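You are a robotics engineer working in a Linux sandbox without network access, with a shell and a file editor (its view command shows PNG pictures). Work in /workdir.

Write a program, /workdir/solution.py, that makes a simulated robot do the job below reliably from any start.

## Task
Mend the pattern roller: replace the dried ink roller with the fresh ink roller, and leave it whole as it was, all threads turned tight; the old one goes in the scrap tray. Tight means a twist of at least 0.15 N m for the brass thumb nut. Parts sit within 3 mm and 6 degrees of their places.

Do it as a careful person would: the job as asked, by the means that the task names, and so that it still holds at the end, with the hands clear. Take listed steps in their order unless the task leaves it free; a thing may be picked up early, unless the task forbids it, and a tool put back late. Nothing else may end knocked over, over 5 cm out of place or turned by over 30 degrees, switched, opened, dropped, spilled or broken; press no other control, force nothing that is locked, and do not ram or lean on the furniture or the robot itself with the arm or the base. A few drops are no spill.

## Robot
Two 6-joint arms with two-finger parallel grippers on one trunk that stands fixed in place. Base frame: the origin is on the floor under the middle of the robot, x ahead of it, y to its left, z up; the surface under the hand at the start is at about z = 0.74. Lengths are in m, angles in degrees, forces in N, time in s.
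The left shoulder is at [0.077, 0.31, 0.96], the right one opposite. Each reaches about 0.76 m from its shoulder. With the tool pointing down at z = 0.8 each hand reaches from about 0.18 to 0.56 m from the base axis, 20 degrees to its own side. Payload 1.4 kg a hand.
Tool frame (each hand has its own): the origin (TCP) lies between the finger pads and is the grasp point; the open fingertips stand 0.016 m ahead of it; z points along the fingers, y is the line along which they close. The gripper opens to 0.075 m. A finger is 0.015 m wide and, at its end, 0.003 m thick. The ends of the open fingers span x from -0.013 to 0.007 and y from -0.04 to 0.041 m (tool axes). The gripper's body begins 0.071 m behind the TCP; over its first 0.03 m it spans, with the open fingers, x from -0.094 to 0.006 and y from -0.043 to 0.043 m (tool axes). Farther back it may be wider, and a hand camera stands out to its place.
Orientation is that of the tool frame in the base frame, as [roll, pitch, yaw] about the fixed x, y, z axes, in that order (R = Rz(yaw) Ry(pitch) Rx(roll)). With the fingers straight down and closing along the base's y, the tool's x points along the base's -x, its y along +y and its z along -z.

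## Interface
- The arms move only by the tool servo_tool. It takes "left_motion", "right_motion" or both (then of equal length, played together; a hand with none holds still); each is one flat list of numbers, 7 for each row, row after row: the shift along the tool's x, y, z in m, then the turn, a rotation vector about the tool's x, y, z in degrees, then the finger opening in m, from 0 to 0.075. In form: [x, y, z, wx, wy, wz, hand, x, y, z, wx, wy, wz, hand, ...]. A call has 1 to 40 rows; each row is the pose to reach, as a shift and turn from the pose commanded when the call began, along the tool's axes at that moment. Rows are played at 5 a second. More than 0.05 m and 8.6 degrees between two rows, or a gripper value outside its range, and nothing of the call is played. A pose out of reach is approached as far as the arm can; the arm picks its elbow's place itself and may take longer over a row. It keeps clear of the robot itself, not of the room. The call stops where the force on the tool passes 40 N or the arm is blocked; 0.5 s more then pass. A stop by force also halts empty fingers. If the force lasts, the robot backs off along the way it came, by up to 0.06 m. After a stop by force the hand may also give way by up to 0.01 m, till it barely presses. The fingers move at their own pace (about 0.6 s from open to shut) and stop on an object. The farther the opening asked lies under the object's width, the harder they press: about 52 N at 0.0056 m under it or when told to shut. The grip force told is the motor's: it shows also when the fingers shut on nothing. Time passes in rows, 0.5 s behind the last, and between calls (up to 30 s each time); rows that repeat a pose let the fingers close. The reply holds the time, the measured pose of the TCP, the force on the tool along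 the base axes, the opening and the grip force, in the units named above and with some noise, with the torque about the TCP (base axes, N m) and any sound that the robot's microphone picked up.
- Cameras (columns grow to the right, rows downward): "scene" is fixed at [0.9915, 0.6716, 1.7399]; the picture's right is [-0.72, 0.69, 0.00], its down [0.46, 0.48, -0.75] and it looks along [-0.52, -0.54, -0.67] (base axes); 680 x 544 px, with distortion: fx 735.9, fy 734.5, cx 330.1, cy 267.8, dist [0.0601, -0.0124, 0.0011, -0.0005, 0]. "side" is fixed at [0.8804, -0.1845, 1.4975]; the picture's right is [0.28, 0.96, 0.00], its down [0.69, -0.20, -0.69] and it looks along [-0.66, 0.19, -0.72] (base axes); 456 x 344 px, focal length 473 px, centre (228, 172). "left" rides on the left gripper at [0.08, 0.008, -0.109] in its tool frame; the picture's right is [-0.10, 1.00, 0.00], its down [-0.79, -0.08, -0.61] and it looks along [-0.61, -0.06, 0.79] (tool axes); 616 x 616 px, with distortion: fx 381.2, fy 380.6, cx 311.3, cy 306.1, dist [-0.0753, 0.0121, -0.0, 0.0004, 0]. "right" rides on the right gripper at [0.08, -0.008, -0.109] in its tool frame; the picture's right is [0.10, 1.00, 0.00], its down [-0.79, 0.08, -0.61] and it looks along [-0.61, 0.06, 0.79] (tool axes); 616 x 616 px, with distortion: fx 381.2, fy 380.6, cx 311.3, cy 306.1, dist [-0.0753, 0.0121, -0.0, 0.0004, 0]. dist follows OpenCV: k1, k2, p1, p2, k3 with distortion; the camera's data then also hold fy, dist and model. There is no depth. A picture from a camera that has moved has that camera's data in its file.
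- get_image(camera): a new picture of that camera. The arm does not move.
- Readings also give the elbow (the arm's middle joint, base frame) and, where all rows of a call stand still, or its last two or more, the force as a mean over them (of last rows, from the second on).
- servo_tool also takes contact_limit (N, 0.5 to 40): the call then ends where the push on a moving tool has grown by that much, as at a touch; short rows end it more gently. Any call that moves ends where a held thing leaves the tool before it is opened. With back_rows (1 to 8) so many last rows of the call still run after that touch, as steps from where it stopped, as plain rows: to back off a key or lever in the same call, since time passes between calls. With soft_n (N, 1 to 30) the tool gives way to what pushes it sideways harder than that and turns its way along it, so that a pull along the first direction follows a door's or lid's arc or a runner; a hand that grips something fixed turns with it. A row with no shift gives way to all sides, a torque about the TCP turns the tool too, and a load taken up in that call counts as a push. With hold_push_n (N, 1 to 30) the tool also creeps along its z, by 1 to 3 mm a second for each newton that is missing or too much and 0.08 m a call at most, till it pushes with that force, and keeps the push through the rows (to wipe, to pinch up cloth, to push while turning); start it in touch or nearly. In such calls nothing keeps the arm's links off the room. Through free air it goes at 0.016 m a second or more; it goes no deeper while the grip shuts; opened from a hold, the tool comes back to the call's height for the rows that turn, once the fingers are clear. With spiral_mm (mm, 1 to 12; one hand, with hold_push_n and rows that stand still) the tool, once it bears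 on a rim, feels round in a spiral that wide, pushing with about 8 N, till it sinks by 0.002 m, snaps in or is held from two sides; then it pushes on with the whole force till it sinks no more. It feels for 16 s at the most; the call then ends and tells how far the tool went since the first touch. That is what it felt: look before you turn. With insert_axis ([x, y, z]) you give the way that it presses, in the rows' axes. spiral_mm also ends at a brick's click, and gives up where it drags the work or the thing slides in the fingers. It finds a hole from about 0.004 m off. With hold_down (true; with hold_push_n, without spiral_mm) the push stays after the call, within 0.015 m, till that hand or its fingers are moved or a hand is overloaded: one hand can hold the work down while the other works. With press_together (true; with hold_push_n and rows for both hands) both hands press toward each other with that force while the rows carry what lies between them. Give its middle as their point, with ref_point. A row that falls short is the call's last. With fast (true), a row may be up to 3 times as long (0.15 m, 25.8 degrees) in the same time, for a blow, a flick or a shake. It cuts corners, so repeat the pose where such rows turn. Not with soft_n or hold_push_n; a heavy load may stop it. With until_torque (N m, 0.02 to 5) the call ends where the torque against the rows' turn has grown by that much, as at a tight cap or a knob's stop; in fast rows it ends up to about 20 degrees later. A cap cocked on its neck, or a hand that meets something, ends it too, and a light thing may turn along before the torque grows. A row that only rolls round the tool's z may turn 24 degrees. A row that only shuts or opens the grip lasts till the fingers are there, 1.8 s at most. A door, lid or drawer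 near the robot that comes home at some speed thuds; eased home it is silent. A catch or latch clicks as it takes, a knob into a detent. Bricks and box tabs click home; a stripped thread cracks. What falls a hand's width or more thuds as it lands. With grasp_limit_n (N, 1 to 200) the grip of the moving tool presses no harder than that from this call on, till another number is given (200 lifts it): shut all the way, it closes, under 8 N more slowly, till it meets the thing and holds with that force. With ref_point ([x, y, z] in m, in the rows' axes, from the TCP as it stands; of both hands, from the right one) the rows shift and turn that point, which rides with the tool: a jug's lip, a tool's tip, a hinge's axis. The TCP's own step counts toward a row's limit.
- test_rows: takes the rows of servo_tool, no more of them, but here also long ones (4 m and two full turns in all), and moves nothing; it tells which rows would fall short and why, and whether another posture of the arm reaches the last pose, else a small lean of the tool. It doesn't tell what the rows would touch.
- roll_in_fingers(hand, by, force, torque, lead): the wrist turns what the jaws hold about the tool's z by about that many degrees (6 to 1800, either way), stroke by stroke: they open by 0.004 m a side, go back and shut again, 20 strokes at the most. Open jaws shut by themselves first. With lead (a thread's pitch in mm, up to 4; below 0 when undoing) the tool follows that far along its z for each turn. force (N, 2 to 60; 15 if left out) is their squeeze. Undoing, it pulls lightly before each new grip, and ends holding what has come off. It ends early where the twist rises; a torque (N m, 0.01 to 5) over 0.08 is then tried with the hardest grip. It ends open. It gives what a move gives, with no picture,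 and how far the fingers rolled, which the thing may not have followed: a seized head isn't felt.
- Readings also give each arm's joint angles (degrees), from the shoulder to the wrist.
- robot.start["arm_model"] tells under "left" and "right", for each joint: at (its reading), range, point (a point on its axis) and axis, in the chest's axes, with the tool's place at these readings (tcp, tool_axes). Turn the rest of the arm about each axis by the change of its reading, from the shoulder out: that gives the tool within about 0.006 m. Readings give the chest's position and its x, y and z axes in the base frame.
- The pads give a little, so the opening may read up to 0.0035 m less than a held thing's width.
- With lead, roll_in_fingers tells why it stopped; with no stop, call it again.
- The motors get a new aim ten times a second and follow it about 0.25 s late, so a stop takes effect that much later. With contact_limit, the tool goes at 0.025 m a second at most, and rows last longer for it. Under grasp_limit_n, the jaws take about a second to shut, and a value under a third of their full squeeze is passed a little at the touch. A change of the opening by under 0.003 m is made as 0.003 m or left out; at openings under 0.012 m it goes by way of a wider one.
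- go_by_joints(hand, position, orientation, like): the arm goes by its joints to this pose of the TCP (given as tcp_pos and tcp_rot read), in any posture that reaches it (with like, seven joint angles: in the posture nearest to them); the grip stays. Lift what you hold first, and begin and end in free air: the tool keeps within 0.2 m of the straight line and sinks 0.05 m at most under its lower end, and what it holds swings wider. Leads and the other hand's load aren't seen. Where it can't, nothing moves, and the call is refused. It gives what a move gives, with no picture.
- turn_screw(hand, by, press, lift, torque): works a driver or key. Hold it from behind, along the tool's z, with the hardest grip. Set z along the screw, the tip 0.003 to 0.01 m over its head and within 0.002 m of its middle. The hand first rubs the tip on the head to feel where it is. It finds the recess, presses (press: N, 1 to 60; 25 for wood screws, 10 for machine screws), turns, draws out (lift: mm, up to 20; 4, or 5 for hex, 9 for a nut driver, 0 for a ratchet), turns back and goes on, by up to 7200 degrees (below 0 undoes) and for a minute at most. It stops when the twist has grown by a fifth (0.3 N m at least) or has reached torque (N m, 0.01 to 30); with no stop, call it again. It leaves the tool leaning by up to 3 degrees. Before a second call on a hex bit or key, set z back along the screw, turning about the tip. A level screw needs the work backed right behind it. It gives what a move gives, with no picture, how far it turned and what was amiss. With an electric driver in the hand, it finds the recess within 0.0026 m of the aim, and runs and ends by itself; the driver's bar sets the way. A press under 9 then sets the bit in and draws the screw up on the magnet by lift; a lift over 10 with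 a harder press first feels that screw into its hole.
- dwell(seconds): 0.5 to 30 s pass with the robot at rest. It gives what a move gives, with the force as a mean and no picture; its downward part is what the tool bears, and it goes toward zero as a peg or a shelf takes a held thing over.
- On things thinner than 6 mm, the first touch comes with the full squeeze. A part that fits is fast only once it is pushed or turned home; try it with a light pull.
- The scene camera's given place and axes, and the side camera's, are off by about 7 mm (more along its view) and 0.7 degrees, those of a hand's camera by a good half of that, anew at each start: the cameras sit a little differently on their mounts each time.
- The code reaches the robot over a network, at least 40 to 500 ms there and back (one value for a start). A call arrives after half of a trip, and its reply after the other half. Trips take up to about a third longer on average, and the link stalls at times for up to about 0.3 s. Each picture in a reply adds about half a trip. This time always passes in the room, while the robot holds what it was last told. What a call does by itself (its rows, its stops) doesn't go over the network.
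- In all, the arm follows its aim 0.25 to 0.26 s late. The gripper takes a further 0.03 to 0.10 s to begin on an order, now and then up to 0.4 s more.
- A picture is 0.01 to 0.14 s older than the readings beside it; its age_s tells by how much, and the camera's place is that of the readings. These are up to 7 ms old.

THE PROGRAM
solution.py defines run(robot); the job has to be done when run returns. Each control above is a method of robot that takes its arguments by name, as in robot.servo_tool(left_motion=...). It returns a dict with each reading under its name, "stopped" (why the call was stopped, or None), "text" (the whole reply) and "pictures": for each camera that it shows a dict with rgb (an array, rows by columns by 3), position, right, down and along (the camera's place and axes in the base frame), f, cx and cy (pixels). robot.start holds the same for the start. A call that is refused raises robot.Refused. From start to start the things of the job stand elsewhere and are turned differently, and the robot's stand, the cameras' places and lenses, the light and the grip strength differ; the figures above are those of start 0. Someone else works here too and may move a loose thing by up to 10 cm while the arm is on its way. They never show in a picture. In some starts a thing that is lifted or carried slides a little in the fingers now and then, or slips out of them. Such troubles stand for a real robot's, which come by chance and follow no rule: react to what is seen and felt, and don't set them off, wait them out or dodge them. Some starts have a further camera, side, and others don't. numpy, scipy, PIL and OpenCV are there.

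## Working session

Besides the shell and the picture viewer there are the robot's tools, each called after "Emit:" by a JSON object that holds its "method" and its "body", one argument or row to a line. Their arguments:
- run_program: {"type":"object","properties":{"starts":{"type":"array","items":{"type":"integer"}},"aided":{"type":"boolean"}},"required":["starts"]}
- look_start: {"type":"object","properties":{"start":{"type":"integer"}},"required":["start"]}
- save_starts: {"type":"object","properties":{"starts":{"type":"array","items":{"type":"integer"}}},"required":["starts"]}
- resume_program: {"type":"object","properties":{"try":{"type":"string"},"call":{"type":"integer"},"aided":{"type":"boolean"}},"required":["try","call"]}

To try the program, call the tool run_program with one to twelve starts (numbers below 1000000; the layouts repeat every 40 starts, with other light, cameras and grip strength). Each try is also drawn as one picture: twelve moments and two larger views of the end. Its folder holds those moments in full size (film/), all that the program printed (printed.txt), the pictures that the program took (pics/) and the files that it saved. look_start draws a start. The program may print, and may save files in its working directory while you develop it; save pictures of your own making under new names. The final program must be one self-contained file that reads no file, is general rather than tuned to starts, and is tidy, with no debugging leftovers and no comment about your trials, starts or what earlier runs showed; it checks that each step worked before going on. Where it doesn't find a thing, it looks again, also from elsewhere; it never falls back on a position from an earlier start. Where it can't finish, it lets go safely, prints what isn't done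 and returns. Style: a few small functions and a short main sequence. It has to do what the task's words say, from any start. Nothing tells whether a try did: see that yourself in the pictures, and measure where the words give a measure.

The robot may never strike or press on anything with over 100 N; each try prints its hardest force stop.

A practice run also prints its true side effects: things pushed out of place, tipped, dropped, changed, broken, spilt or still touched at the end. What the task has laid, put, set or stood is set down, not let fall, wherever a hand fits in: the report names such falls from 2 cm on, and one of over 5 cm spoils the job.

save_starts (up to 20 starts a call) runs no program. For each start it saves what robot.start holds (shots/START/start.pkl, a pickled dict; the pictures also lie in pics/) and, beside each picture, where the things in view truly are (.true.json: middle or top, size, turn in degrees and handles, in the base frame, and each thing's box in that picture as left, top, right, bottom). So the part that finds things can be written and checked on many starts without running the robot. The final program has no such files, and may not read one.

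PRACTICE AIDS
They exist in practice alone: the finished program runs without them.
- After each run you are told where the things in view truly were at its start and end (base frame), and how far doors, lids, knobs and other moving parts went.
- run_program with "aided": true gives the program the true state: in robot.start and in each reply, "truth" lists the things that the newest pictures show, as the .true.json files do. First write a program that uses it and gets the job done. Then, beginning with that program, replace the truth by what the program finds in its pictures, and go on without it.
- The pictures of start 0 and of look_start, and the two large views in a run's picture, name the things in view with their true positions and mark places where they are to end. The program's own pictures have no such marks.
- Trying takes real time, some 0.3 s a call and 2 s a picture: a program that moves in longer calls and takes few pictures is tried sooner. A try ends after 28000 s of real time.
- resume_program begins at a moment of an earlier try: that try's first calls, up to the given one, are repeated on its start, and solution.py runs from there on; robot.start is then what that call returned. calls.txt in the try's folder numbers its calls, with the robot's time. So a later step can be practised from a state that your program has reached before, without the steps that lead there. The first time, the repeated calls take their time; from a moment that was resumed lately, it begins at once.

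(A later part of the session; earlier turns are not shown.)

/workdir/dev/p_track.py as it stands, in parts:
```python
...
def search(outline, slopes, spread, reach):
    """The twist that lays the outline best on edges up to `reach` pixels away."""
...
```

Emit:
{"method": "run_program", "body": {
  "starts": [61,45,47,52,54,56,57,59],
  "aided": true
}}

```text
start 61: the program ran to its end; ended at 805 s after 457 calls; force stops 0; side effects: none; picture: runs/022_start61/film.png
truly, at the start (base frame, m): stamp wheel middle [0.52, 0.095, 0.77], turned -90.0 degrees; fresh ink roller middle [0.446, -0.058, 0.762], turned -150.0 degrees; side plate middle [0.52, 0.049, 0.788], turned -90.0 degrees; brass thumb nut middle [0.52, 0.007, 0.796], turned -90.0 degrees; dried ink roller middle [0.52, 0.051, 0.77], turned -90.0 degrees; roller scrap top [0.445, -0.165, 0.753], turned -90.0 degrees; scrap tray middle [0.445, -0.165, 0.761], turned -90.0 degrees; pattern roller board middle [0.46, 0.0, 0.75], turned -90.0 degrees; roller frame middle [0.52, 0.003, 0.775], turned -90.0 degrees; word stamp middle [0.62, -0.23, 0.777], turned -90.0 degrees; word stamp middle [0.62, -0.33, 0.777], turned -90.0 degrees; craft mat middle [0.67, 0.02, 0.741], turned -90.0 degrees; ink pad middle [0.67, 0.28, 0.748], turned -90.0 degrees
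truly, at the end (base frame, m): stamp wheel middle [0.52, 0.095, 0.77], turned -90.0 degrees; fresh ink roller middle [0.52, 0.052, 0.77], turned -149.0 degrees; side plate middle [0.52, 0.05, 0.788], turned -90.0 degrees; brass thumb nut middle [0.52, 0.007, 0.796], turned 4.0 degrees; dried ink roller middle [0.443, -0.16, 0.766], turned -70.0 degrees; roller scrap top [0.445, -0.165, 0.753], turned -90.0 degrees; scrap tray middle [0.445, -0.165, 0.761], turned -90.0 degrees; chipboard tag middle [0.594, -0.47, 0.8], turned -90.0 degrees; chipboard tag middle [0.616, -0.47, 0.8], turned -90.0 degrees; chipboard tag middle [0.638, -0.47, 0.8], turned -90.0 degrees; word stamp middle [0.62, -0.33, 0.777], turned -90.0 degrees; tag rack middle [0.63, -0.47, 0.759], turned -90.0 degrees
truly, parts that move: tag punch lever turns from 0 (shut) to 26 (open) degrees: -0 at the start, -0 to -0 on the way, -0 at the end
The thumb nut bears a twist of 0.27 N m.
The pattern roller is mended and the dried roller lies in the scrap tray.

start 45: the program ran to its end; ended at 718 s after 393 calls; force stops 0; side effects: none; picture: runs/022_start45/film.png
truly, at the start (base frame, m): stamp wheel middle [0.42, 0.195, 0.77], turned -90.0 degrees; fresh ink roller middle [0.32, 0.228, 0.762], turned -81.0 degrees; side plate middle [0.42, 0.149, 0.788], turned -90.0 degrees; brass thumb nut middle [0.42, 0.107, 0.796], turned -90.0 degrees; dried ink roller middle [0.42, 0.151, 0.77], turned -90.0 degrees; roller scrap top [0.345, -0.065, 0.753], turned -90.0 degrees; scrap tray middle [0.345, -0.065, 0.761], turned -90.0 degrees; pattern roller board middle [0.36, 0.1, 0.75], turned -90.0 degrees; roller frame middle [0.42, 0.103, 0.775], turned -90.0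 degrees; word stamp middle [0.52, -0.13, 0.777], turned -90.0 degrees; word stamp middle [0.52, -0.23, 0.777], turned -90.0 degrees; craft mat middle [0.57, 0.12, 0.741], turned -90.0 degrees; ink pad middle [0.57, 0.38, 0.748], turned -90.0 degrees; card offcut middle [0.6, -0.065, 0.741], turned -168.0 degrees
truly, at the end (base frame, m): stamp wheel middle [0.421, 0.196, 0.77], turned -90.0 degrees; fresh ink roller middle [0.42, 0.152, 0.77], turned -121.0 degrees; side plate middle [0.42, 0.15, 0.788], turned -90.0 degrees; brass thumb nut middle [0.42, 0.107, 0.796], turned 103.0 degrees; dried ink roller middle [0.346, -0.066, 0.766], turned -89.0 degrees; roller scrap top [0.345, -0.065, 0.753], turned -90.0 degrees; chipboard tag middle [0.494, -0.37, 0.8], turned -90.0 degrees; chipboard tag middle [0.516, -0.37, 0.8], turned -90.0 degrees; chipboard tag middle [0.538, -0.37, 0.8], turned -90.0 degrees; tag rack middle [0.53, -0.37, 0.759], turned -90.0 degrees; chipboard tag middle [0.565, -0.37, 0.8], turned -90.0 degrees; pattern roller board middle [0.36, 0.1, 0.75], turned -90.0 degrees; ink pad middle [0.57, 0.38, 0.748], turned -90.0 degrees; roller frame middle [0.42, 0.103, 0.775], turned -91.0 degrees; word stamp middle [0.52, -0.23, 0.777], turned -90.0 degrees; card rack middle [0.55, -0.54, 0.759], turned -90.0 degrees
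truly, parts that move: tag punch lever turns from 0 (shut) to 26 (open) degrees: -0 at the start, -0 to -0 on the way, -0 at the end
The thumb nut bears a twist of 0.31 N m.
The pattern roller is mended and the dried roller lies in the scrap tray.

start 47: the program ran to its end; ended at 832 s after 452 calls; force stops 0; side effects: none; picture: runs/022_start47/film.png
truly, at the start (base frame, m): stamp wheel middle [0.47, 0.045, 0.77], turned -90.0 degrees; fresh ink roller middle [0.392, 0.165, 0.762], turned 99.0 degrees; side plate middle [0.47, -0.001, 0.788], turned -90.0 degrees; brass thumb nut middle [0.47, -0.043, 0.796], turned -90.0 degrees; dried ink roller middle [0.47, 0.001, 0.77], turned -90.0 degrees; roller scrap top [0.395, -0.215, 0.753], turned -90.0 degrees; scrap tray middle [0.395, -0.215, 0.761], turned -90.0 degrees; pattern roller board middle [0.41, -0.05, 0.75], turned -90.0 degrees; roller frame middle [0.47, -0.047, 0.775], turned -90.0 degrees; word stamp middle [0.57, -0.28, 0.777], turned -90.0 degrees; ink pad middle [0.62, 0.23, 0.748], turned -90.0 degrees; craft mat middle [0.62, -0.03, 0.741], turned -90.0 degrees; word stamp middle [0.57, -0.38, 0.777], turned -90.0 degrees; card offcut middle [0.65, -0.215, 0.741], turned -168.0 degrees; ink pad middle [0.62, 0.37, 0.748], turned -90.0 degrees
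truly, at the end (base frame, m): stamp wheel middle [0.471, 0.044, 0.77], turned -90.0 degrees; fresh ink roller middle [0.471, 0.001, 0.77], turned 99.0 degrees; side plate middle [0.47, -0.002, 0.788], turned -91.0 degrees; brass thumb nut middle [0.47, -0.044, 0.796], turned 101.0 degrees; dried ink roller middle [0.396, -0.212, 0.766], turned -105.0 degrees; roller scrap top [0.395, -0.215, 0.753], turned -90.0 degrees; scrap tray middle [0.395, -0.215, 0.761], turned -90.0 degrees; glitter jar middle [0.42, 0.66, 0.768], turned -80.0 degrees; word stamp middle [0.57, -0.38, 0.777], turned -90.0 degrees; word stamp middle [0.57, -0.28, 0.777], turned -90.0 degrees; glue bottle middle [0.5, 0.65, 0.8], turned -110.0 degrees; note card middle [0.567, 0.52, 0.741], turned -90.0 degrees; ink pad middle [0.62, 0.37, 0.748], turned -90.0 degrees; pattern roller board middle [0.41, -0.05, 0.75], turned -90.0 degrees; ink pad middle [0.62, 0.23, 0.748], turned -90.0 degrees
truly, parts that move: tag punch lever turns from 0 (shut) to 26 (open) degrees: -0 at the start, -0 to -0 on the way, -0 at the end
The thumb nut bears a twist of 0.29 N m.
The pattern roller is mended and the dried roller lies in the scrap tray.

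start 52: the program ran to its end; ended at 928 s after 460 calls; force stops 0; side effects: none; picture: runs/022_start52/film.png
truly, at the start (base frame, m): stamp wheel middle [0.47, 0.045, 0.77], turned -90.0 degrees; fresh ink roller middle [0.376, 0.157, 0.762], turned -77.0 degrees; side plate middle [0.47, -0.001, 0.788], turned -90.0 degrees; brass thumb nut middle [0.47, -0.043, 0.796], turned -90.0 degrees; dried ink roller middle [0.47, 0.001, 0.77], turned -90.0 degrees; roller scrap top [0.395, -0.215, 0.753], turned -90.0 degrees; scrap tray middle [0.395, -0.215, 0.761], turned -90.0 degrees; pattern roller board middle [0.41, -0.05, 0.75], turned -90.0 degrees; roller frame middle [0.47, -0.047, 0.775], turned -90.0 degrees; word stamp middle [0.57, -0.28, 0.777], turned -90.0 degrees; ink pad middle [0.62, 0.23, 0.748], turned -90.0 degrees; craft mat middle [0.62, -0.03, 0.741], turned -90.0 degrees; word stamp middle [0.57, -0.38, 0.777], turned -90.0 degrees; card offcut middle [0.65, -0.215, 0.741], turned -168.0 degrees; ink pad middle [0.62, 0.37, 0.748], turned -90.0 degrees
truly, at the end (base frame, m): stamp wheel middle [0.47, 0.044, 0.77], turned -91.0 degrees; fresh ink roller middle [0.469, 0.001, 0.77], turned -76.0 degrees; side plate middle [0.47, -0.001, 0.788], turned -91.0 degrees; brass thumb nut middle [0.469, -0.043, 0.796], turned 98.0 degrees; dried ink roller middle [0.393, -0.214, 0.766], turned -91.0 degrees; roller scrap top [0.395, -0.215, 0.753], turned -90.0 degrees; scrap tray middle [0.395, -0.215, 0.761], turned -90.0 degrees; word stamp middle [0.57, -0.38, 0.777], turned -90.0 degrees; word stamp middle [0.57, -0.28, 0.777], turned -90.0 degrees; note card middle [0.567, 0.52, 0.741], turned -90.0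 degrees; ink pad middle [0.62, 0.37, 0.748], turned -90.0 degrees; pattern roller board middle [0.41, -0.05, 0.75], turned -90.0 degrees
truly, parts that move: tag punch lever turns from 0 (shut) to 26 (open) degrees: -0 at the start, -0 to -0 on the way, -0 at the end; eyelet press handle turns from 0 (shut) to 60 (open) degrees: -0 at the start, -0 to -0 on the way, -0 at the end
The thumb nut bears a twist of 0.30 N m.
The pattern roller is mended and the dried roller lies in the scrap tray.

start 54: the program ran to its end; ended at 725 s after 407 calls; force stops 0; side effects: none; picture: runs/022_start54/film.png
truly, at the start (base frame, m): stamp wheel middle [0.47, 0.145, 0.77], turned -90.0 degrees; fresh ink roller middle [0.419, 0.243, 0.762], turned 178.0 degrees; side plate middle [0.47, 0.099, 0.788], turned -90.0 degrees; brass thumb nut middle [0.47, 0.057, 0.796], turned -90.0 degrees; dried ink roller middle [0.47, 0.101, 0.77], turned -90.0 degrees; roller scrap top [0.395, -0.115, 0.753], turned -90.0 degrees; scrap tray middle [0.395, -0.115, 0.761], turned -90.0 degrees; pattern roller board middle [0.41, 0.05, 0.75], turned -90.0 degrees; roller frame middle [0.47, 0.053, 0.775], turned -90.0 degrees; word stamp middle [0.57, -0.18, 0.777], turned -90.0 degrees; craft mat middle [0.62, 0.07, 0.741], turned -90.0 degrees; ink pad middle [0.62, 0.33, 0.748], turned -90.0 degrees
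truly, at the end (base frame, m): stamp wheel middle [0.47, 0.146, 0.77], turned -90.0 degrees; fresh ink roller middle [0.47, 0.102, 0.77], turned 177.0 degrees; side plate middle [0.47, 0.1, 0.788], turned -91.0 degrees; brass thumb nut middle [0.47, 0.058, 0.796], turned 103.0 degrees; dried ink roller middle [0.396, -0.111, 0.766], turned -49.0 degrees; roller scrap top [0.395, -0.114, 0.753], turned -90.0 degrees; chipboard tag middle [0.545, -0.42, 0.8], turned -90.0 degrees; scrap tray middle [0.395, -0.114, 0.761], turned -90.0 degrees; tag rack middle [0.58, -0.42, 0.759], turned -90.0 degrees; word stamp middle [0.57, -0.28, 0.777], turned -90.0 degrees; ink pad middle [0.62, 0.33, 0.748], turned -90.0 degrees; pattern roller board middle [0.41, 0.05, 0.75], turned -90.0 degrees; ink pad middle [0.62, 0.47, 0.748], turned -90.0 degrees
truly, parts that move: eyelet press handle turns from 0 (shut) to 60 (open) degrees: -0 at the start, -0 to -0 on the way, -0 at the end; tag punch lever turns from 0 (shut) to 26 (open) degrees: -0 at the start, -0 to -0 on the way, -0 at the end
The thumb nut bears a twist of 0.30 N m.
The pattern roller is mended and the dried roller lies in the scrap tray.

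start 56: the program ran to its end; ended at 851 s after 433 calls; force stops 0; side effects: none; picture: runs/022_start56/film.png
truly, at the start (base frame, m): stamp wheel middle [0.42, 0.045, 0.77], turned -90.0 degrees; fresh ink roller middle [0.319, 0.073, 0.762], turned -90.0 degrees; side plate middle [0.42, -0.001, 0.788], turned -90.0 degrees; brass thumb nut middle [0.42, -0.043, 0.796], turned -90.0 degrees; dried ink roller middle [0.42, 0.001, 0.77], turned -90.0 degrees; roller scrap top [0.345, -0.215, 0.753], turned -90.0 degrees; scrap tray middle [0.345, -0.215, 0.761], turned -90.0 degrees; pattern roller board middle [0.36, -0.05, 0.75], turned -90.0 degrees; roller frame middle [0.42, -0.047, 0.775], turned -90.0 degrees; word stamp middle [0.52, -0.28, 0.777], turned -90.0 degrees; ink pad middle [0.57, 0.23, 0.748], turned -90.0 degrees; craft mat middle [0.57, -0.03, 0.741], turned -90.0 degrees; word stamp middle [0.52, -0.38, 0.777], turned -90.0 degrees; card offcut middle [0.6, -0.215, 0.741], turned -168.0 degrees; ink pad middle [0.57, 0.37, 0.748], turned -90.0 degrees; marker middle [0.625, -0.33, 0.747], turned -96.0 degrees
truly, at the end (base frame, m): stamp wheel middle [0.421, 0.045, 0.77], turned -90.0 degrees; fresh ink roller middle [0.421, 0.001, 0.77], turned -90.0 degrees; side plate middle [0.421, -0.001, 0.788], turned -91.0 degrees; brass thumb nut middle [0.42, -0.043, 0.796], turned 100.0 degrees; dried ink roller middle [0.346, -0.215, 0.766], turned -88.0 degrees; roller scrap top [0.345, -0.215, 0.753], turned -90.0 degrees; scrap tray middle [0.345, -0.215, 0.761], turned -90.0 degrees; chipboard tag middle [0.494, -0.52, 0.8], turned -90.0 degrees; chipboard tag middle [0.516, -0.52, 0.8], turned -90.0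 degrees; word stamp middle [0.52, -0.38, 0.777], turned -90.0 degrees; glitter jar middle [0.37, 0.66, 0.768], turned -80.0 degrees; chipboard tag middle [0.538, -0.52, 0.8], turned -90.0 degrees; word stamp middle [0.52, -0.28, 0.777], turned -90.0 degrees; glue bottle middle [0.45, 0.65, 0.8], turned -110.0 degrees; tag rack middle [0.53, -0.52, 0.759], turned -90.0 degrees; note card middle [0.517, 0.52, 0.741], turned -90.0 degrees
truly, parts that move: tag punch lever turns from 0 (shut) to 26 (open) degrees: -0 at the start, -0 to -0 on the way, -0 at the end
The thumb nut bears a twist of 0.29 N m.
The pattern roller is mended and the dried roller lies in the scrap tray.

start 57: the program ran to its end; ended at 809 s after 446 calls; force stops 0; side effects: none; picture: runs/022_start57/film.png
truly, at the start (base frame, m): stamp wheel middle [0.42, 0.095, 0.77], turned -90.0 degrees; fresh ink roller middle [0.267, 0.187, 0.762], turned 108.0 degrees; side plate middle [0.42, 0.049, 0.788], turned -90.0 degrees; brass thumb nut middle [0.42, 0.007, 0.796], turned -90.0 degrees; dried ink roller middle [0.42, 0.051, 0.77], turned -90.0 degrees; roller scrap top [0.345, -0.165, 0.753], turned -90.0 degrees; scrap tray middle [0.345, -0.165, 0.761], turned -90.0 degrees; pattern roller board middle [0.36, 0.0, 0.75], turned -90.0 degrees; roller frame middle [0.42, 0.003, 0.775], turned -90.0 degrees; word stamp middle [0.52, -0.23, 0.777], turned -90.0 degrees; word stamp middle [0.52, -0.33, 0.777], turned -90.0 degrees; card offcut middle [0.6, -0.165, 0.741], turned -168.0 degrees; craft mat middle [0.57, 0.02, 0.741], turned -90.0 degrees; ink pad middle [0.57, 0.28, 0.748], turned -90.0 degrees; marker middle [0.625, -0.28, 0.747], turned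 -96.0 degrees; chipboard tag middle [0.494, -0.47, 0.8], turned -90.0 degrees
truly, at the end (base frame, m): stamp wheel middle [0.421, 0.095, 0.77], turned -91.0 degrees; fresh ink roller middle [0.42, 0.052, 0.77], turned 106.0 degrees; side plate middle [0.421, 0.05, 0.788], turned -90.0 degrees; brass thumb nut middle [0.42, 0.008, 0.796], turned 104.0 degrees; dried ink roller middle [0.346, -0.166, 0.766], turned -89.0 degrees; roller scrap top [0.345, -0.165, 0.753], turned -90.0 degrees; chipboard tag middle [0.494, -0.47, 0.8], turned -90.0 degrees; scrap tray middle [0.345, -0.165, 0.761], turned -90.0 degrees; chipboard tag middle [0.516, -0.47, 0.8], turned -90.0 degrees; chipboard tag middle [0.538, -0.47, 0.8], turned -90.0 degrees; word stamp middle [0.52, -0.33, 0.777], turned -90.0 degrees; tag rack middle [0.53, -0.47, 0.759], turned -90.0 degrees; chipboard tag middle [0.565, -0.47, 0.8], turned -90.0 degrees; word stamp middle [0.52, -0.23, 0.777], turned -90.0 degrees; ink pad middle [0.57, 0.42, 0.748], turned -90.0 degrees; glitter jar middle [0.37, 0.71, 0.768], turned -80.0 degrees
truly, parts that move: tag punch lever turns from 0 (shut) to 26 (open) degrees: -0 at the start, -0 to -0 on the way, -0 at the end
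The thumb nut bears a twist of 0.31 N m.
The pattern roller is mended and the dried roller lies in the scrap tray.

start 59: the program ran to its end; ended at 850 s after 435 calls; force stops 0; side effects: none; picture: runs/022_start59/film.png
truly, at the start (base frame, m): stamp wheel middle [0.42, 0.095, 0.77], turned -90.0 degrees; fresh ink roller middle [0.263, 0.111, 0.762], turned -83.0 degrees; side plate middle [0.42, 0.049, 0.788], turned -90.0 degrees; brass thumb nut middle [0.42, 0.007, 0.796], turned -90.0 degrees; dried ink roller middle [0.42, 0.051, 0.77], turned -90.0 degrees; roller scrap top [0.345, -0.165, 0.753], turned -90.0 degrees; scrap tray middle [0.345, -0.165, 0.761], turned -90.0 degrees; pattern roller board middle [0.36, 0.0, 0.75], turned -90.0 degrees; roller frame middle [0.42, 0.003, 0.775], turned -90.0 degrees; word stamp middle [0.52, -0.23, 0.777], turned -90.0 degrees; word stamp middle [0.52, -0.33, 0.777], turned -90.0 degrees; ink pad middle [0.57, 0.28, 0.748], turned -90.0 degrees; craft mat middle [0.57, 0.02, 0.741], turned -90.0 degrees; card offcut middle [0.6, -0.165, 0.741], turned -168.0 degrees; marker middle [0.625, -0.28, 0.747], turned -96.0 degrees; chipboard tag middle [0.494, -0.47, 0.8], turned -90.0 degrees
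truly, at the end (base frame, m): stamp wheel middle [0.421, 0.095, 0.77], turned -90.0 degrees; fresh ink roller middle [0.42, 0.052, 0.77], turned -83.0 degrees; side plate middle [0.421, 0.049, 0.788], turned -91.0 degrees; brass thumb nut middle [0.42, 0.007, 0.796], turned 107.0 degrees; dried ink roller middle [0.348, -0.165, 0.766], turned -90.0 degrees; roller scrap top [0.345, -0.165, 0.753], turned -90.0 degrees; chipboard tag middle [0.494, -0.47, 0.8], turned -90.0 degrees; chipboard tag middle [0.516, -0.47, 0.8], turned -90.0 degrees; scrap tray middle [0.345, -0.165, 0.761], turned -90.0 degrees; chipboard tag middle [0.538, -0.47, 0.8], turned -90.0 degrees; word stamp middle [0.52, -0.33, 0.777], turned -90.0 degrees; tag rack middle [0.53, -0.47, 0.759], turned -90.0 degrees; chipboard tag middle [0.565, -0.47, 0.8], turned -90.0 degrees; word stamp middle [0.52, -0.23, 0.777], turned -90.0 degrees; ink pad middle [0.57, 0.42, 0.748], turned -90.0 degrees; ink pad middle [0.57, 0.28, 0.748], turned -90.0 degrees
truly, parts that move: tag punch lever turns from 0 (shut) to 26 (open) degrees: -0 at the start, -0 to -0 on the way, -0 at the end; eyelet press handle turns from 0 (shut) to 60 (open) degrees: -0 at the start, -0 to -0 on the way, -0 at the end
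The thumb nut bears a twist of 0.28 N m.
The pattern roller is mended and the dried roller lies in the scrap tray.
```

```bash
cd /workdir; python3 dev/sum.py 022 | cut -c1-260; grep -v '   fit' runs/022_start61/notes.txt | grep -E 'stroke|twist|tight|seated nut|lowered' | tail -42 | cut -c1-190
```

```text
== 022_start45 393 717s real time 1208.57 | The thumb nut bears a twist of 0.31 N m. The pattern roller is mended and the dried roller lies in the scrap tray.
  spot:fresh spot:tray spot:tray 14strokes 
  113 nut l[-10. 15. 3.6 0. 15. 0. ] lift5/0.1 
  139 plate l[-90. 15. 5.5 -2. 15. 0. ] lift5/-0.0 
  165 old l[-90. 15. 5. 0. 15. 0.] lift5/-0.1 
  193 fresh l[-90. 15. 5. 0. 15. 0.] spot:fresh 
  200 fresh l[-50. 15. 5. 0. 15. 0.] slid(0.9 -1.1 0.3)@213 al1>z-0.07 
  221 plate l[-90. 15. 5.5 -2. 15. 0. ] al4>z0.05 
  248 nut l[-10. 15. 3.6 0. 15. 0. ] al2>z0.17 13strokes tight 0.01 0.31 0.00 spot:tray
== 022_start47 452 832s real time 1375.55 | The thumb nut bears a twist of 0.29 N m. The pattern roller is mended and the dried roller lies in the scrap tray.
  spot:fresh spot:fresh spot:tray spot:tray 14strokes 
  120 nut r[-10. 15. 3.6 0. 15. 0. ] lift6/0.1 
  146 plate l[-90. 15. 5.5 -2. 15. 0. ] lift4/-0.1 
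  172 old r[90. 15. 5. 0. 15. 0.] lift8/-0.1 slid(0.5 0.4 -2.8)@198 
  206 fresh l[-90. 15. 5. 0. 15. 0.] al2>z28.05 al0>z28.04 al3>z-0.1 
  243 plate r[90. 15. 5.5 -2. 15. 0. ] al2>z-0.03 
  271 nut r[-10. 15. 3.6 0. 15. 0. ] al3>z-0.42 13strokes tight 0.03 0.29 -0.00 spot:tray
== 022_start52 460 927s real time 1498.10 | The thumb nut bears a twist of 0.30 N m. The pattern roller is mended and the dried roller lies in the scrap tray.
  spot:fresh spot:fresh spot:tray spot:tray 14strokes 
  122 nut r[-10. 15. 3.6 0. 15. 0. ] lift4/0.1 
  149 plate r[90. 15. 5.5 -2. 15. 0. ] lift5/0.2 
  179 old r[90. 15. 5. 0. 15. 0.] lift4/0.1 BLIND@202 BLIND@207 spot:tray 
  208 fresh l[-90. 15. 5. 0. 15. 0.] al2>z28.12 al0>z28.16 al1>z29. al0>z28.19 al5>z-0.01 
  254 plate l[-90. 15. 5.5 -2. 15. 0. ] al2>z0.11 
  281 nut r[-10. 15. 3.6 0. 15. 0. ] al4>z0.11 13strokes tight 0.02 0.30 0.27 spot:tray spot:old
== 022_start54 407 725s real time 1250.80 | The thumb nut bears a twist of 0.30 N m. The pattern roller is mended and the dried roller lies in the scrap tray.
  spot:fresh spot:tray spot:tray 14strokes 
  121 nut l[-10. 15. 3.6 0. 15. 0. ] lift8/0.1 
  149 plate l[-90. 15. 5.5 -2. 15. 0. ] lift5/0.2 
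  175 old l[-90. 15. 5. 0. 15. 0.] lift4/0.1 high 
  205 fresh l[-90. 15. 5. 0. 15. 0.] al2>z-0.01 
  230 plate l[-90. 15. 1.8 -2. 15. 0. ] slid(0.6 2.0 0.3)@243 al5>z0.02 
  259 nut l[-10. 15. 3.6 0. 15. 0. ] al1>z-1.1 13strokes tight 0.02 0.30 0.00 spot:tray
== 022_start56 433 850s real time 1379.09 | The thumb nut bears a twist of 0.29 N m. The pattern roller is mended and the dried roller lies in the scrap tray.
  spot:fresh spot:tray 14strokes 
  116 nut l[-10. 15. 3.6 0. 15. 0. ] lift5/0.1 high 
  146 plate r[90. 15. 5.5 -2. 15. 0. ] lift4/0.7 
  175 old r[90. 22. 5. 0. 22. 0.] lift7/0.1 
  205 fresh l[-90. 15. 5. 0. 15. 0.] al2>z-0.05 
  231 plate r[90. 15. 5.5 -2. 15. 0. ] al3>z-0.27 
  258 nut l[-10. 15. 3.6 0. 15. 0. ] al2>z-0.55 13strokes tight 0.03 0.29 0.00 spot:tray
== 022_start57 446 809s real time 1321.12 | The thumb nut bears a twist of 0.31 N m. The pattern roller is mended and the dried roller lies in the scrap tray.
  spot:fresh spot:fresh spot:tray spot:tray 14strokes 
  119 nut l[-10. 15. 3.6 0. 15. 0. ] lift5/0.1 
  145 plate r[90. 15. 5.5 -2. 15. 0. ] lift6/0.8 
  172 old l[-90. 22. 5. 0. 22. 0.] lift5/0.0 high 
  204 fresh l[-90. 15. 5. 0. 15. 0.] al4>z28.26 al0>z28.24 al1>z28.24 al0>z28.27 al1>z0.03 
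  247 plate r[90. 15. 5.5 -2. 15. 0. ] al2>z0.32 
  275 nut l[-10. 15. 3.6 0. 15. 0. ] al2>z0.05 13strokes tight 0.00 0.31 0.00 spot:tray
== 022_start59 435 849s real time 1354.06 | The thumb nut bears a twist of 0.28 N m. The pattern roller is mended and the dried roller lies in the scrap tray.
  spot:fresh spot:fresh spot:tray spot:tray 14strokes 
  120 nut l[-10. 15. 3.6 0. 15. 0. ] lift4/-0.1 
  146 plate r[90. 15. 5.5 -2. 15. 0. ] lift5/0.4 
  175 old l[-90. 22. 5. 0. 22. 0.] lift6/0.0 
  208 fresh l[-90. 15. 5. 0. 15. 0.] al3>z-0.37 
  236 plate r[90. 15. 5.5 -2. 15. 0. ] al2>z-0.39 
  263 nut l[-10. 15. 3.6 0. 15. 0. ] al1>z-0.01 13strokes tight 0.01 0.28 -0.00 spot:tray
== 022_start61 457 804s real time 1340.70 | The thumb nut bears a twist of 0.27 N m. The pattern roller is mended and the dried roller lies in the scrap tray.
  spot:fresh spot:tray spot:tray 17strokes 
  140 nut l[-10. 22. 3.6 0. 22. 0. ] lift7/-0.0 
  166 plate l[-90. 22. 5.5 -2. 22. 0. ] lift4/0.0 slid(0.8 1.7 0.5)@189 
  195 old l[-90. 36. 5. 0. 36. 0.] lift4/-0.0 
  225 fresh l[-90. 22. 5. 0. 22. 0.] BLIND@233 al2>z-0.14 
  250 plate l[-90. 22. 1.8 -2. 22. 0. ] al2>z0.27 
  273 nut l[-10. 22. 3.6 0. 22. 0. ] al2>z-0.15 16strokes tight 0.03 0.27 -0.00 spot:tray
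122 236s stroke 39.24 [ 3.1 -0.3  2.3] [ 0.02 -0.04  0.04] 22.60 60.10 -> [-2.8  3.  -0.6] [ 0.06  0.03 -0.06] 22.60 59.90 5.80 T(0,-45,53 -164/0)
128 248s stroke 39.54 [ 3.6 -1.3  0.2] [ 0.   -0.03  0.01] 22.60 60.50 -> [ 3.  -3.3 -0.7] [-0.17  0.05 -0.04] 22.60 60.10 6.19 T(0,-44,54 -25/1)
136 263s stroke 39.55 [-0.4  0.5  0.6] [-0.02  0.03 -0.01] 22.20 60.80 -> [ 2.7 -2.9  2.6] [ 0.01  0.04 -0.01] 22.20 59.80 6.39 T(1,-43,57 27/2)
139 267s    seated nut 0.75 [-0.09 -0.14  2.58  0.02  0.01 -0.01] z 52.88 T(0,-44,53 27/0) T(0,-48,26 -89/0)
246 423s lowered [-0.    0.72 -0.14] [-0.    0.72 -0.14] [ 0.2 -1.1  0.5] [ 0.04 -0.03  0.01] 28.10 17.10 T(0,1,21 -149/0) T(0,-48,26 -90/0)
269 459s lowered [ 0.39 -0.02  0.27] [ 0.23 -0.02  0.55] [0.4 0.5 0.6] [0.03 0.01 0.  ] 31.60 26.60 T(0,-2,39 -89/0) T(0,-48,26 -90/0)
293 497s lowered [-0.57  0.04 -0.15] [-0.57  0.04 -0.15] [-0.6 -1.   2.7] [ 0.01 -0.03 -0.02] 23.00 21.40 T(0,-44,53 28/0) T(0,-48,26 -90/0)
296 501s    seated nut 0.90 [-0.14  0.29  2.08 -0.13 -0.17 -0.  ] z 52.38 T(0,-44,53 28/0) T(0,-48,26 -90/0)
296 501s strokes left 36 [-100.   40.]
311 530s stroke -98.80 [ 2.2 -2.5  2.1] [-0.02 -0.01  0.03] 22.60 22.30 -> [ 4.2 -1.3  2.7] [ 0.06 -0.04  0.05] 22.60 22.80 4.69 T(0,-44,53 -111/1)
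319 545s stroke -98.79 [-3.1  1.6  1.3] [-0.03 -0.04  0.02] 23.00 21.10 -> [-5.8  1.6 -1.9] [ 0.   -0.06  0.05] 23.00 21.20 4.31 T(0,-44,52 111/1)
326 559s stroke -98.97 [-0.6  1.1  0.7] [-0.01  0.07  0.  ] 22.60 22.30 -> [-6.2  0.8 -1.9] [-0.05  0.01  0.01] 22.60 21.90 3.92 T(0,-44,52 -27/0)
333 574s stroke -98.87 [-3.7  4.1  0. ] [-0.04  0.   -0.01] 22.60 20.50 -> [-2.6  0.1 -2.7] [-0.06 -0.01  0.03] 22.60 20.80 3.54 T(0,-44,52 -166/1)
341 589s stroke -98.74 [ 3.  -3.8 -0.1] [ 0.02  0.02 -0.02] 23.00 22.10 -> [-6.4  0.2 -1.8] [ 0.   -0.04  0.03] 23.00 21.00 3.15 T(0,-42,55 58/2)
348 603s stroke -98.72 [-3.4  2.4  0.1] [-0.02 -0.03  0.  ] 22.60 21.00 -> [-5.9  1.1 -1.1] [-0.04 -0.05 -0.01] 22.60 20.70 2.76 T(0,-44,51 -81/0)
354 616s stroke -98.60 [ 3.7 -2.9  0.3] [ 0.1   0.05 -0.02] 23.00 21.60 -> [-1.4  0.5 -0.7] [ 0.04 -0.06  0.08] 23.00 22.10 2.38 T(0,-43,51 141/1)
361 630s stroke -98.63 [-0.4  0.5  0.5] [ 0.03 -0.02 -0.01] 22.60 23.00 -> [-5.9  1.3 -1.3] [ 0.03 -0.02  0.04] 22.60 23.70 1.99 T(0,-44,50 4/0)
368 644s stroke -99.16 [-1.1  0.   1.6] [-0.04 -0.03 -0.02] 22.60 21.10 -> [-4.9  2.  -1.8] [-0.03 -0.07  0.06] 22.60 20.90 1.61 T(0,-44,50 -136/1)
375 659s stroke -99.04 [-2.4  3.1  0.4] [-0.05 -0.01 -0.02] 23.00 21.10 -> [-5.6  1.8  0.5] [-0.01  0.    0.06] 23.00 21.50 1.22 T(0,-43,51 86/1)
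381 671s stroke -98.93 [-2.7  3.2  0.5] [-0.07 -0.03  0.01] 22.60 22.60 -> [-5.5  1.6 -1.5] [-0.01 -0.05  0.04] 22.60 23.00 0.84 T(0,-44,49 -53/1)
389 687s stroke -98.69 [ 3.7 -2.5 -0.6] [ 0.01  0.01 -0.04] 23.00 21.20 -> [-5.4  2.1 -0.8] [ 0.07 -0.03  0.04] 23.00 21.70 0.45 T(0,-44,50 169/1)
396 701s stroke -98.94 [-3.7  4.  -0.5] [-0.05 -0.06  0.02] 22.60 20.20 -> [-6.4  1.1 -0.8] [-0.03 -0.02  0.07] 22.60 20.50 0.06 T(0,-43,50 33/1)
403 715s stroke -99.07 [-2.2  3.5 -1. ] [-0.11 -0.02 -0.05] 22.60 22.00 -> [-7.   1.2 -2.2] [-0.04 -0.06  0.07] 22.60 21.50 -0.32 T(0,-43,48 -106/0)
410 730s stroke -98.73 [ 1.3 -1.4  1.6] [-0.01 -0.03 -0.02] 23.00 20.30 -> [-6.2  1.6 -0.2] [ 0.01 -0.08 -0.01] 23.00 24.00 -0.39 T(0,-44,47 116/0)
416 741s stroke -56.12 [ 1.1 -1.1  1.2] [-0.01  0.06  0.  ] 22.60 22.40 -> [ 2.5 -0.7  1.3] [-0.05  0.08 -0.05] 22.60 22.50 -0.27 T(0,-44,47 19/0)
419 745s    seated nut 0.77 [-0.46 -0.16 -3.14  0.08  0.04  0.  ] z 47.16 T(0,-44,47 19/0) T(0,-48,26 -90/0)
426 757s   twist 37.00 37.54 [ 3.5 -3.3 -0.3] [ 0.05 -0.01 -0.02] 41.30 0.10
427 759s   twist 34.00 34.60 [ 2.  -3.2 -0.3] [ 0.03 -0.02  0.06] 41.30 0.00
428 760s   twist 31.00 31.70 [ 3.7 -3.2 -0.5] [ 0.02  0.04 -0.01] 41.30 0.00
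429 761s   twist 28.00 28.84 [ 3.6 -3.1 -0.6] [-0.01 -0.02  0.03] 41.30 0.10
430 762s   twist 25.00 25.50 [ 3.2 -3.8 -0.2] [-0.01  0.    0.01] 41.30 0.10
431 763s   twist 22.00 22.59 [ 4.3 -4.4  0.1] [0.02 0.01 0.04] 41.30 0.20
438 772s   twist 37.00 38.10 [ 2.2 -3.8  4.3] [ 0.   -0.01  0.16] 22.20 59.80
439 773s   twist 34.00 35.44 [ 1.9 -2.6  4.1] [0.03 0.01 0.18] 21.80 59.50
440 775s   twist 31.00 32.56 [ 1.5 -2.6  4.4] [-0.04  0.02  0.2 ] 21.80 59.90
441 776s   twist 28.00 29.96 [ 0.4 -2.7  4.6] [-0.05 -0.03  0.22] 21.80 59.80
442 777s   twist 25.00 27.08 [ 1.7 -3.4  4.1] [-0.08  0.01  0.25] 21.80 59.80
443 778s   twist 22.00 23.88 [ 1.6 -2.4  3.5] [0.04 0.06 0.26] 21.80 60.30
444 780s   twist 19.00 20.86 [ 1.1 -2.6  2.6] [0.04 0.02 0.32] 21.80 60.10
445 781s   twist 16.00 18.36 [-0.8 -1.4  4.9] [-0.14 -0.03  0.32] 21.80 59.80
446 782s tight 0.03 0.27 -0.00
448 784s    seated nut 0.83 [-0.12 -0.2  -3.43 -0.09  0.04  0.  ] z 46.87 T(0,-44,47 4/0) T(0,-48,26 -91/0)
```

```bash
cd /workdir; for s in 45 47 52 54 56 57 59 61; do echo == $s; awk '/plan fresh/{p=1} /plan plate/{p=0} p' runs/022_start$s/notes.txt | grep -E 'post|lowered|hold' | cut -c1-150; done; grep -B3 -A3 BLIND runs/022_start52/notes.txt | cut -c1-170;  grep -B3 -A2 BLIND runs/022_start61/notes.txt | cut -c1-170
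```

```text
== 45
210 371s hold fresh [ 0.23 -0.46 -2.79]
213 377s post 0.72 47 [0.03 0.04]
217 386s lowered [-0.52  0.38 -0.07] [-0.52  0.38 -0.07] [-0.1  0.2  2.3] [ 0.02 -0.06  0.01] 28.50 16.40 T(0,1,21 -120/1) T(1,-48,26 -89/0)
== 47
219 408s hold fresh [-0.04 -0.52 -2.94]
222 414s post 0.75 41 [0.11 0.08]
228 424s lowered [-0.91 -0.05 28.05] [-0.91 -0.05 28.05] [-0.7 -0.4  2.1] [0.02 0.01 0.01] 27.90 19.70 T(-1,1,49 100/0) T(0,-48,26 -90/0)
230 427s lowered [ 0.63 -1.16 28.04] [ 0.63 -1.16 28.04] [0.6 0.1 1.1] [ 0.04  0.   -0.02] 27.90 19.70 T(1,0,49 100/0) T(0,-48,26 -90/0)
239 445s lowered [-0.25  0.29 -0.1 ] [-0.25  0.29 -0.1 ] [ 2.7 -0.9  0.7] [ 0.04 -0.01 -0.01] 27.90 18.80 T(0,1,21 100/0) T(0,-48,26 -90/0)
== 52
219 443s hold fresh [-0.09 -0.33 -2.39]
222 450s post 0.63 29 [0.07 0.09]
228 461s lowered [ 1.02 -0.43 28.12] [ 1.02 -0.43 28.12] [-1.4  0.1  2.1] [0.03 0.03 0.  ] 27.80 16.10 T(1,-1,49 -77/0) T(0,-49,26 -90/0)
230 464s lowered [ 1.06 -0.46 28.16] [ 1.06 -0.46 28.16] [ 0.6 -0.7  1.4] [0.03 0.01 0.02] 27.70 16.60 T(1,-1,49 -77/0) T(0,-49,26 -90/0)
235 473s lowered [-0.25 -0.56 29.  ] [-0.25 -0.56 29.  ] [-3.6  2.5  1. ] [ 0.02 -0.01  0.04] 27.70 16.20 T(-1,-1,50 -76/1) T(0,-49,26 -90/0)
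237 476s lowered [-0.41 -0.4  28.19] [-0.41 -0.4  28.19] [-1.1  0.7  2.2] [0.04 0.   0.05] 27.80 16.30 T(-1,-1,49 -76/1) T(0,-49,26 -90/0)
250 502s lowered [-0.12  0.51 -0.01] [-0.12  0.51 -0.01] [ 1.4 -1.7  1.3] [0.01 0.02 0.02] 27.70 15.90 T(0,0,21 -76/0) T(0,-49,26 -90/0)
== 54
217 374s hold fresh [-0.17 -2.32 -3.14]
220 380s post 0.72 41 [0.06 0.05]
226 392s lowered [ 0.16  0.15 -0.01] [ 0.16  0.15 -0.01] [-1.   0.   1.8] [0.04 0.   0.01] 28.40 16.60 T(1,1,21 178/1) T(1,-47,26 -90/0)
== 56
218 418s hold fresh [-0.22 -2.08 -1.64]
221 424s post 0.67 47 [ 0.06 -0.12]
227 437s lowered [-0.14  0.08 -0.05] [-0.14  0.08 -0.05] [-1.7  0.4  1. ] [-0.05 -0.02 -0.01] 28.40 15.80 T(1,-1,21 -90/0) T(1,-49,26 -90/0)
== 57
216 392s hold fresh [-0.08 -0.58 -2.95]
219 399s post 0.74 51 [-0.03 -0.04]
229 415s lowered [ 0.16 -0.44 28.26] [ 0.16 -0.44 28.26] [-0.6  0.   0.9] [ 0.03 -0.01 -0.01] 27.80 16.60 T(0,0,49 108/0) T(1,-48,26 -90/0)
231 417s lowered [ 0.17 -0.47 28.24] [ 0.17 -0.47 28.24] [ 0.2 -0.1  1.2] [0.02 0.01 0.01] 27.80 15.90 T(0,0,49 108/0) T(1,-48,26 -90/0)
236 425s lowered [ 0.06 -0.31 28.24] [ 0.06 -0.31 28.24] [0.  0.2 1.2] [ 0.03 -0.02  0.01] 27.80 15.70 T(0,0,49 108/0) T(1,-48,26 -90/0)
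238 427s lowered [ 0.13 -0.26 28.27] [ 0.13 -0.26 28.27] [-0.6  0.7  1.5] [-0.01 -0.02  0.  ] 27.80 16.00 T(0,0,49 108/0) T(1,-48,26 -90/0)
243 438s lowered [-0.04  0.83  0.03] [-0.04  0.83  0.03] [ 0.  -0.9  1.2] [-0.01 -0.01 -0.04] 27.80 16.90 T(0,1,21 108/0) T(1,-48,26 -90/0)
== 59
221 423s hold fresh [ 0.04 -1.43 -3.01]
224 430s post 0.79 55 [-0.01  0.16]
232 446s lowered [ 0.4  -0.06 -0.37] [ 0.4  -0.06 -0.37] [ 0.3 -0.3  2.3] [ 0.01  0.   -0.01] 28.20 17.40 T(1,0,21 -82/1) T(1,-48,26 -90/0)
== 61
236 404s hold fresh [-0.26 -0.28 -4.42]
240 411s post 0.69 49 [ 0.14 -0.17]
246 423s lowered [-0.    0.72 -0.14] [-0.    0.72 -0.14] [ 0.2 -1.1  0.5] [ 0.04 -0.03  0.01] 28.10 17.10 T(0,1,21 -149/0) T(0,-48,26 -90/0)
202 408s    load old 0.95 0.95 158 [-0.08  0.01  0.1  -0.05 -0.04  0.04] tilt 0.40
202 408s    fit 1.12 0.51 177
202 408s    fit 3.23 0.52 179
202 408s BLIND right [ 6.04  3.1  -1.47  1.26  1.15  3.12] pinch [ -75.78 -203.44   45.83] frame [-0.61  0.51  0.59]
204 413s    short ["stopped in row 8 (right hand): the force on the tool changed by as much as was asked; the commanded pose now lies on the row's line, as far along as t
204 413s down [ -76.7 -203.6   17.4    0.4    0.4] 0.37 T(-76,-215,17 -91/1)
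207 417s    fit 1.12 0.53 203
207 417s    fit 3.24 0.54 206
207 417s BLIND right [ 6.04  3.1  -1.47  1.26  1.15  3.12] pinch [ -77.22 -204.27   53.12] frame [-0.61  0.51  0.59]
207 417s    track old 0.91 [ -76.6 -202.5   16.7 -165.5    0. ] T(-76,-215,17 -91/0)
208 417s    fit 3 0.74 571
208 417s    track fresh 1.00 [-94.8 156.5  12.7 138.1   0. ] T(-94,156,13 -77/0)
231 395s    track fresh 0.99 [ -74.6 -110.    12.7  -14.7    0. ] T(-74,-109,13 -150/0)
233 399s    fit 1.46 0.54 255
233 399s    fit 3.92 0.53 255
233 399s BLIND left [-2.63 23.95 -4.29  3.18  0.35  2.1 ] pinch [ -75.04 -109.01   18.65] frame [-0.03  0.44  0.87]
233 399s    track fresh 0.99 [ -75.5 -110.3   12.7   18.5    0. ] T(-74,-109,13 -150/0)
235 404s gripped fresh [-2.5  1.8  0.4] [-0.02 -0.02 -0.02] 28.10 17.30
```

```bash
cd /workdir; cat > dev/t43.py <<'E'
import glob,re,numpy as np
rows={}
for d in sorted(glob.glob('/workdir/runs/0[12]*/notes.txt')):
    if int(d.split('/')[-2][:3])<15: continue
    cur=None
    for l in open(d):
        w=l.split()
        if len(w)>3 and w[2]=='plan': cur=(w[3],w[4][0],round(float(w[w.index('put')+1])/45)*45)
        if len(w)>3 and w[2]=='lowered':
            a=[[float(x) for x in m.split()] for m in re.findall(r'\[([^\]]*)\]',l)[:2]]
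            rows.setdefault(cur,[]).append(a[0]+a[1])
for k,v in sorted(rows.items()):
    v=np.array(v); ok=v[:,2]<2
    print(k,'ok',ok.sum(),v[ok].mean(0).round(2),v[ok].std(0).round(2)[:3],'| caught',(~ok).sum(),v[~ok].mean(0).round(2) if (~ok).any() else '')
E
python3 dev/t43.py
```

```text
('fresh', 'l', -90) ok 29 [ 0.    0.27 -0.1   0.    0.27 -0.1 ] [0.28 0.25 0.12] | caught 31 [ 0.31 -0.48 28.41  0.31 -0.48 28.41]
('nut', 'l', -90) ok 2 [-0.45  0.49 -0.2  -0.45  0.49 -0.2 ] [0.24 0.34 0.44] | caught 1 [0.81 0.06 4.26 0.81 0.06 4.26]
('nut', 'l', -45) ok 5 [-0.38  0.66  0.03 -0.38  0.66  0.03] [0.41 0.53 0.34] | caught 5 [ 0.41 -0.07  4.99  0.41 -0.07  4.99]
('nut', 'l', 0) ok 18 [-0.45  0.03 -0.08 -0.45  0.03 -0.08] [0.52 0.19 0.39] | caught 4 [ 1.05 -0.24  5.23  1.05 -0.24  5.23]
('nut', 'l', 45) ok 1 [ 0.47  0.72 -5.15  0.47  0.72 -5.15] [0. 0. 0.] | caught 0 
('nut', 'r', 0) ok 3 [-0.57 -0.   -0.08 -0.57 -0.   -0.08] [0.36 0.19 0.24] | caught 0 
('plate', 'l', -90) ok 21 [0.25 0.27 0.14 0.28 0.27 0.37] [0.23 0.28 0.39] | caught 3 [-0.29  0.56 11.57 -0.41  0.56 11.27]
('plate', 'r', 90) ok 8 [ 0.06 -0.11 -0.24 -0.13 -0.11 -0.1 ] [0.31 0.36 0.38] | caught 0 
```

```bash
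cd /workdir; grep -v '   fit' runs/022_start45/notes.txt | awk '$1>=190 && $1<=212' | cut -c1-170; for d in runs/0[12]*; do [ -f $d/notes.txt ] && grep -H -E 'track (fresh|tray)|spot (fresh|tray)' $d/notes.txt | python3 -c "
import sys,re
last={}
for l in sys.stdin:
    m=re.search(r'(track|spot) (\w+) .*T\((-?\d+),(-?\d+),(-?\d+)',l)
    if m:
        p=[int(x) for x in m.groups()[2:]]; n=m.group(2)
        if n in last and max(abs(a-b) for a,b in zip(p,last[n]))>8: print(l.split()[0][5:30],n,last[n],p)
        last[n]=p
"; done
```

```text
192 341s look left [-1.3  24.03 -6.84  2.64  0.8  -3.35] pinch [ -75.3  -218.88   51.53] frame [0.07 0.37 0.74]
192 341s    track old 0.99 [ -74.2 -217.1   18.4   74.2    0. ] T(-74,-217,17 -89/0)
193 341s    track tray 0.84 [ -76.9 -218.4   12.    90.2    0. ] T(-75,-216,12 -90/0)
193 341s    track fresh 1.00 [-100.6   76.8   12.7   80.6    0. ] T(-100,77,13 -81/0)
193 341s plan fresh left [-90.  15.   5.   0.  15.   0.] put -90.00 15.00 [ 0.1  0.4 21.   0.7  0. ] (46,)
197 349s look left [-3.6  15.46 -1.67  0.68  1.41 -3.49] pinch [-103.73   69.5    61.71] frame [0.07 0.46 0.71]
197 349s    track fresh 0 [-100.6   77.7   12.7   51.4    0. ] T(-104,132,13 -79/0)
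199 354s look left [-5.59 16.55 -0.06  0.02  2.09 -3.66] pinch [-85.49  82.35 148.73] frame [0.17 0.54 1.19]
199 354s    spot fresh 1.00 [-104.3  131.9   12.7  119.3    0. ] T(-104,132,13 -79/0)
200 354s    track tray 0.97 [ -76.2 -218.2   12.    90.1    0. ] T(-75,-216,12 -90/0)
200 354s    track fresh 1.00 [-104.6  131.7   12.7   86.8    0. ] T(-104,132,13 -79/0)
200 354s plan fresh left [-50.  15.   5.   0.  15.   0.] put -90.00 15.00 [ 0.2  0.5 21.   1.2  0. ] (45,)
202 360s look left [-4.31 14.81 -1.87  0.54  1.84 -3.63] pinch [-103.65  130.99   54.09] frame [0.15 0.37 1.16]
202 360s    track fresh 0.98 [-104.2  131.8   12.7   35.3    0. ] T(-104,132,13 -79/0)
204 361s look left [-4.24 14.56 -1.4   0.44  1.8  -3.6 ] pinch [-104.58  132.56   49.76] frame [0.26 0.45 1.06]
204 361s    track fresh 0.99 [-104.2  131.8   12.7   41.7    0. ] T(-104,132,13 -79/0)
206 365s look left [-3.72 15.45 -0.72  0.58  1.91 -3.56] pinch [-104.27  133.46   17.24] frame [0.26 0.45 1.06]
206 365s    track fresh 1.00 [-103.8  131.7   12.7  -10.2    0. ] T(-104,132,13 -79/0)
209 371s gripped fresh [0.  0.4 0.6] [-0.05  0.03  0.  ] 28.50 16.90
210 371s look left [-3.94 16.17 -1.28  0.62  1.93 -3.44] pinch [-103.86  131.91   15.5 ] frame [0.26 0.45 1.06]
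210 371s    track fresh 0.95 [-103.6  131.5   12.7   59.8    0. ] T(-104,132,13 -79/0)
210 371s hold fresh [ 0.23 -0.46 -2.79]
016_start18/notes.txt:214 fresh [52, -17, 12] [-39, 100, 13]
016_start35/notes.txt:265 fresh [-173, 124, 9] [-60, 71, 13]
017_start15/notes.txt:235 fresh [-61, 197, 6] [-65, 62, 13]
017_start23/notes.txt:217 fresh [-186, 155, 5] [-188, 130, 6]
017_start23/notes.txt:334 fresh [-188, 130, 5] [-67, 76, 13]
017_start27/notes.txt:226 fresh [-187, 76, 5] [-69, 72, 13]
017_start31/notes.txt:237 fresh [66, 133, 5] [-57, 79, 13]
020_start55/notes.txt:220 fresh [-63, 196, 5] [-60, 79, 13]
022_start45/notes.txt:197 fresh [-100, 77, 13] [-104, 132, 13]
```

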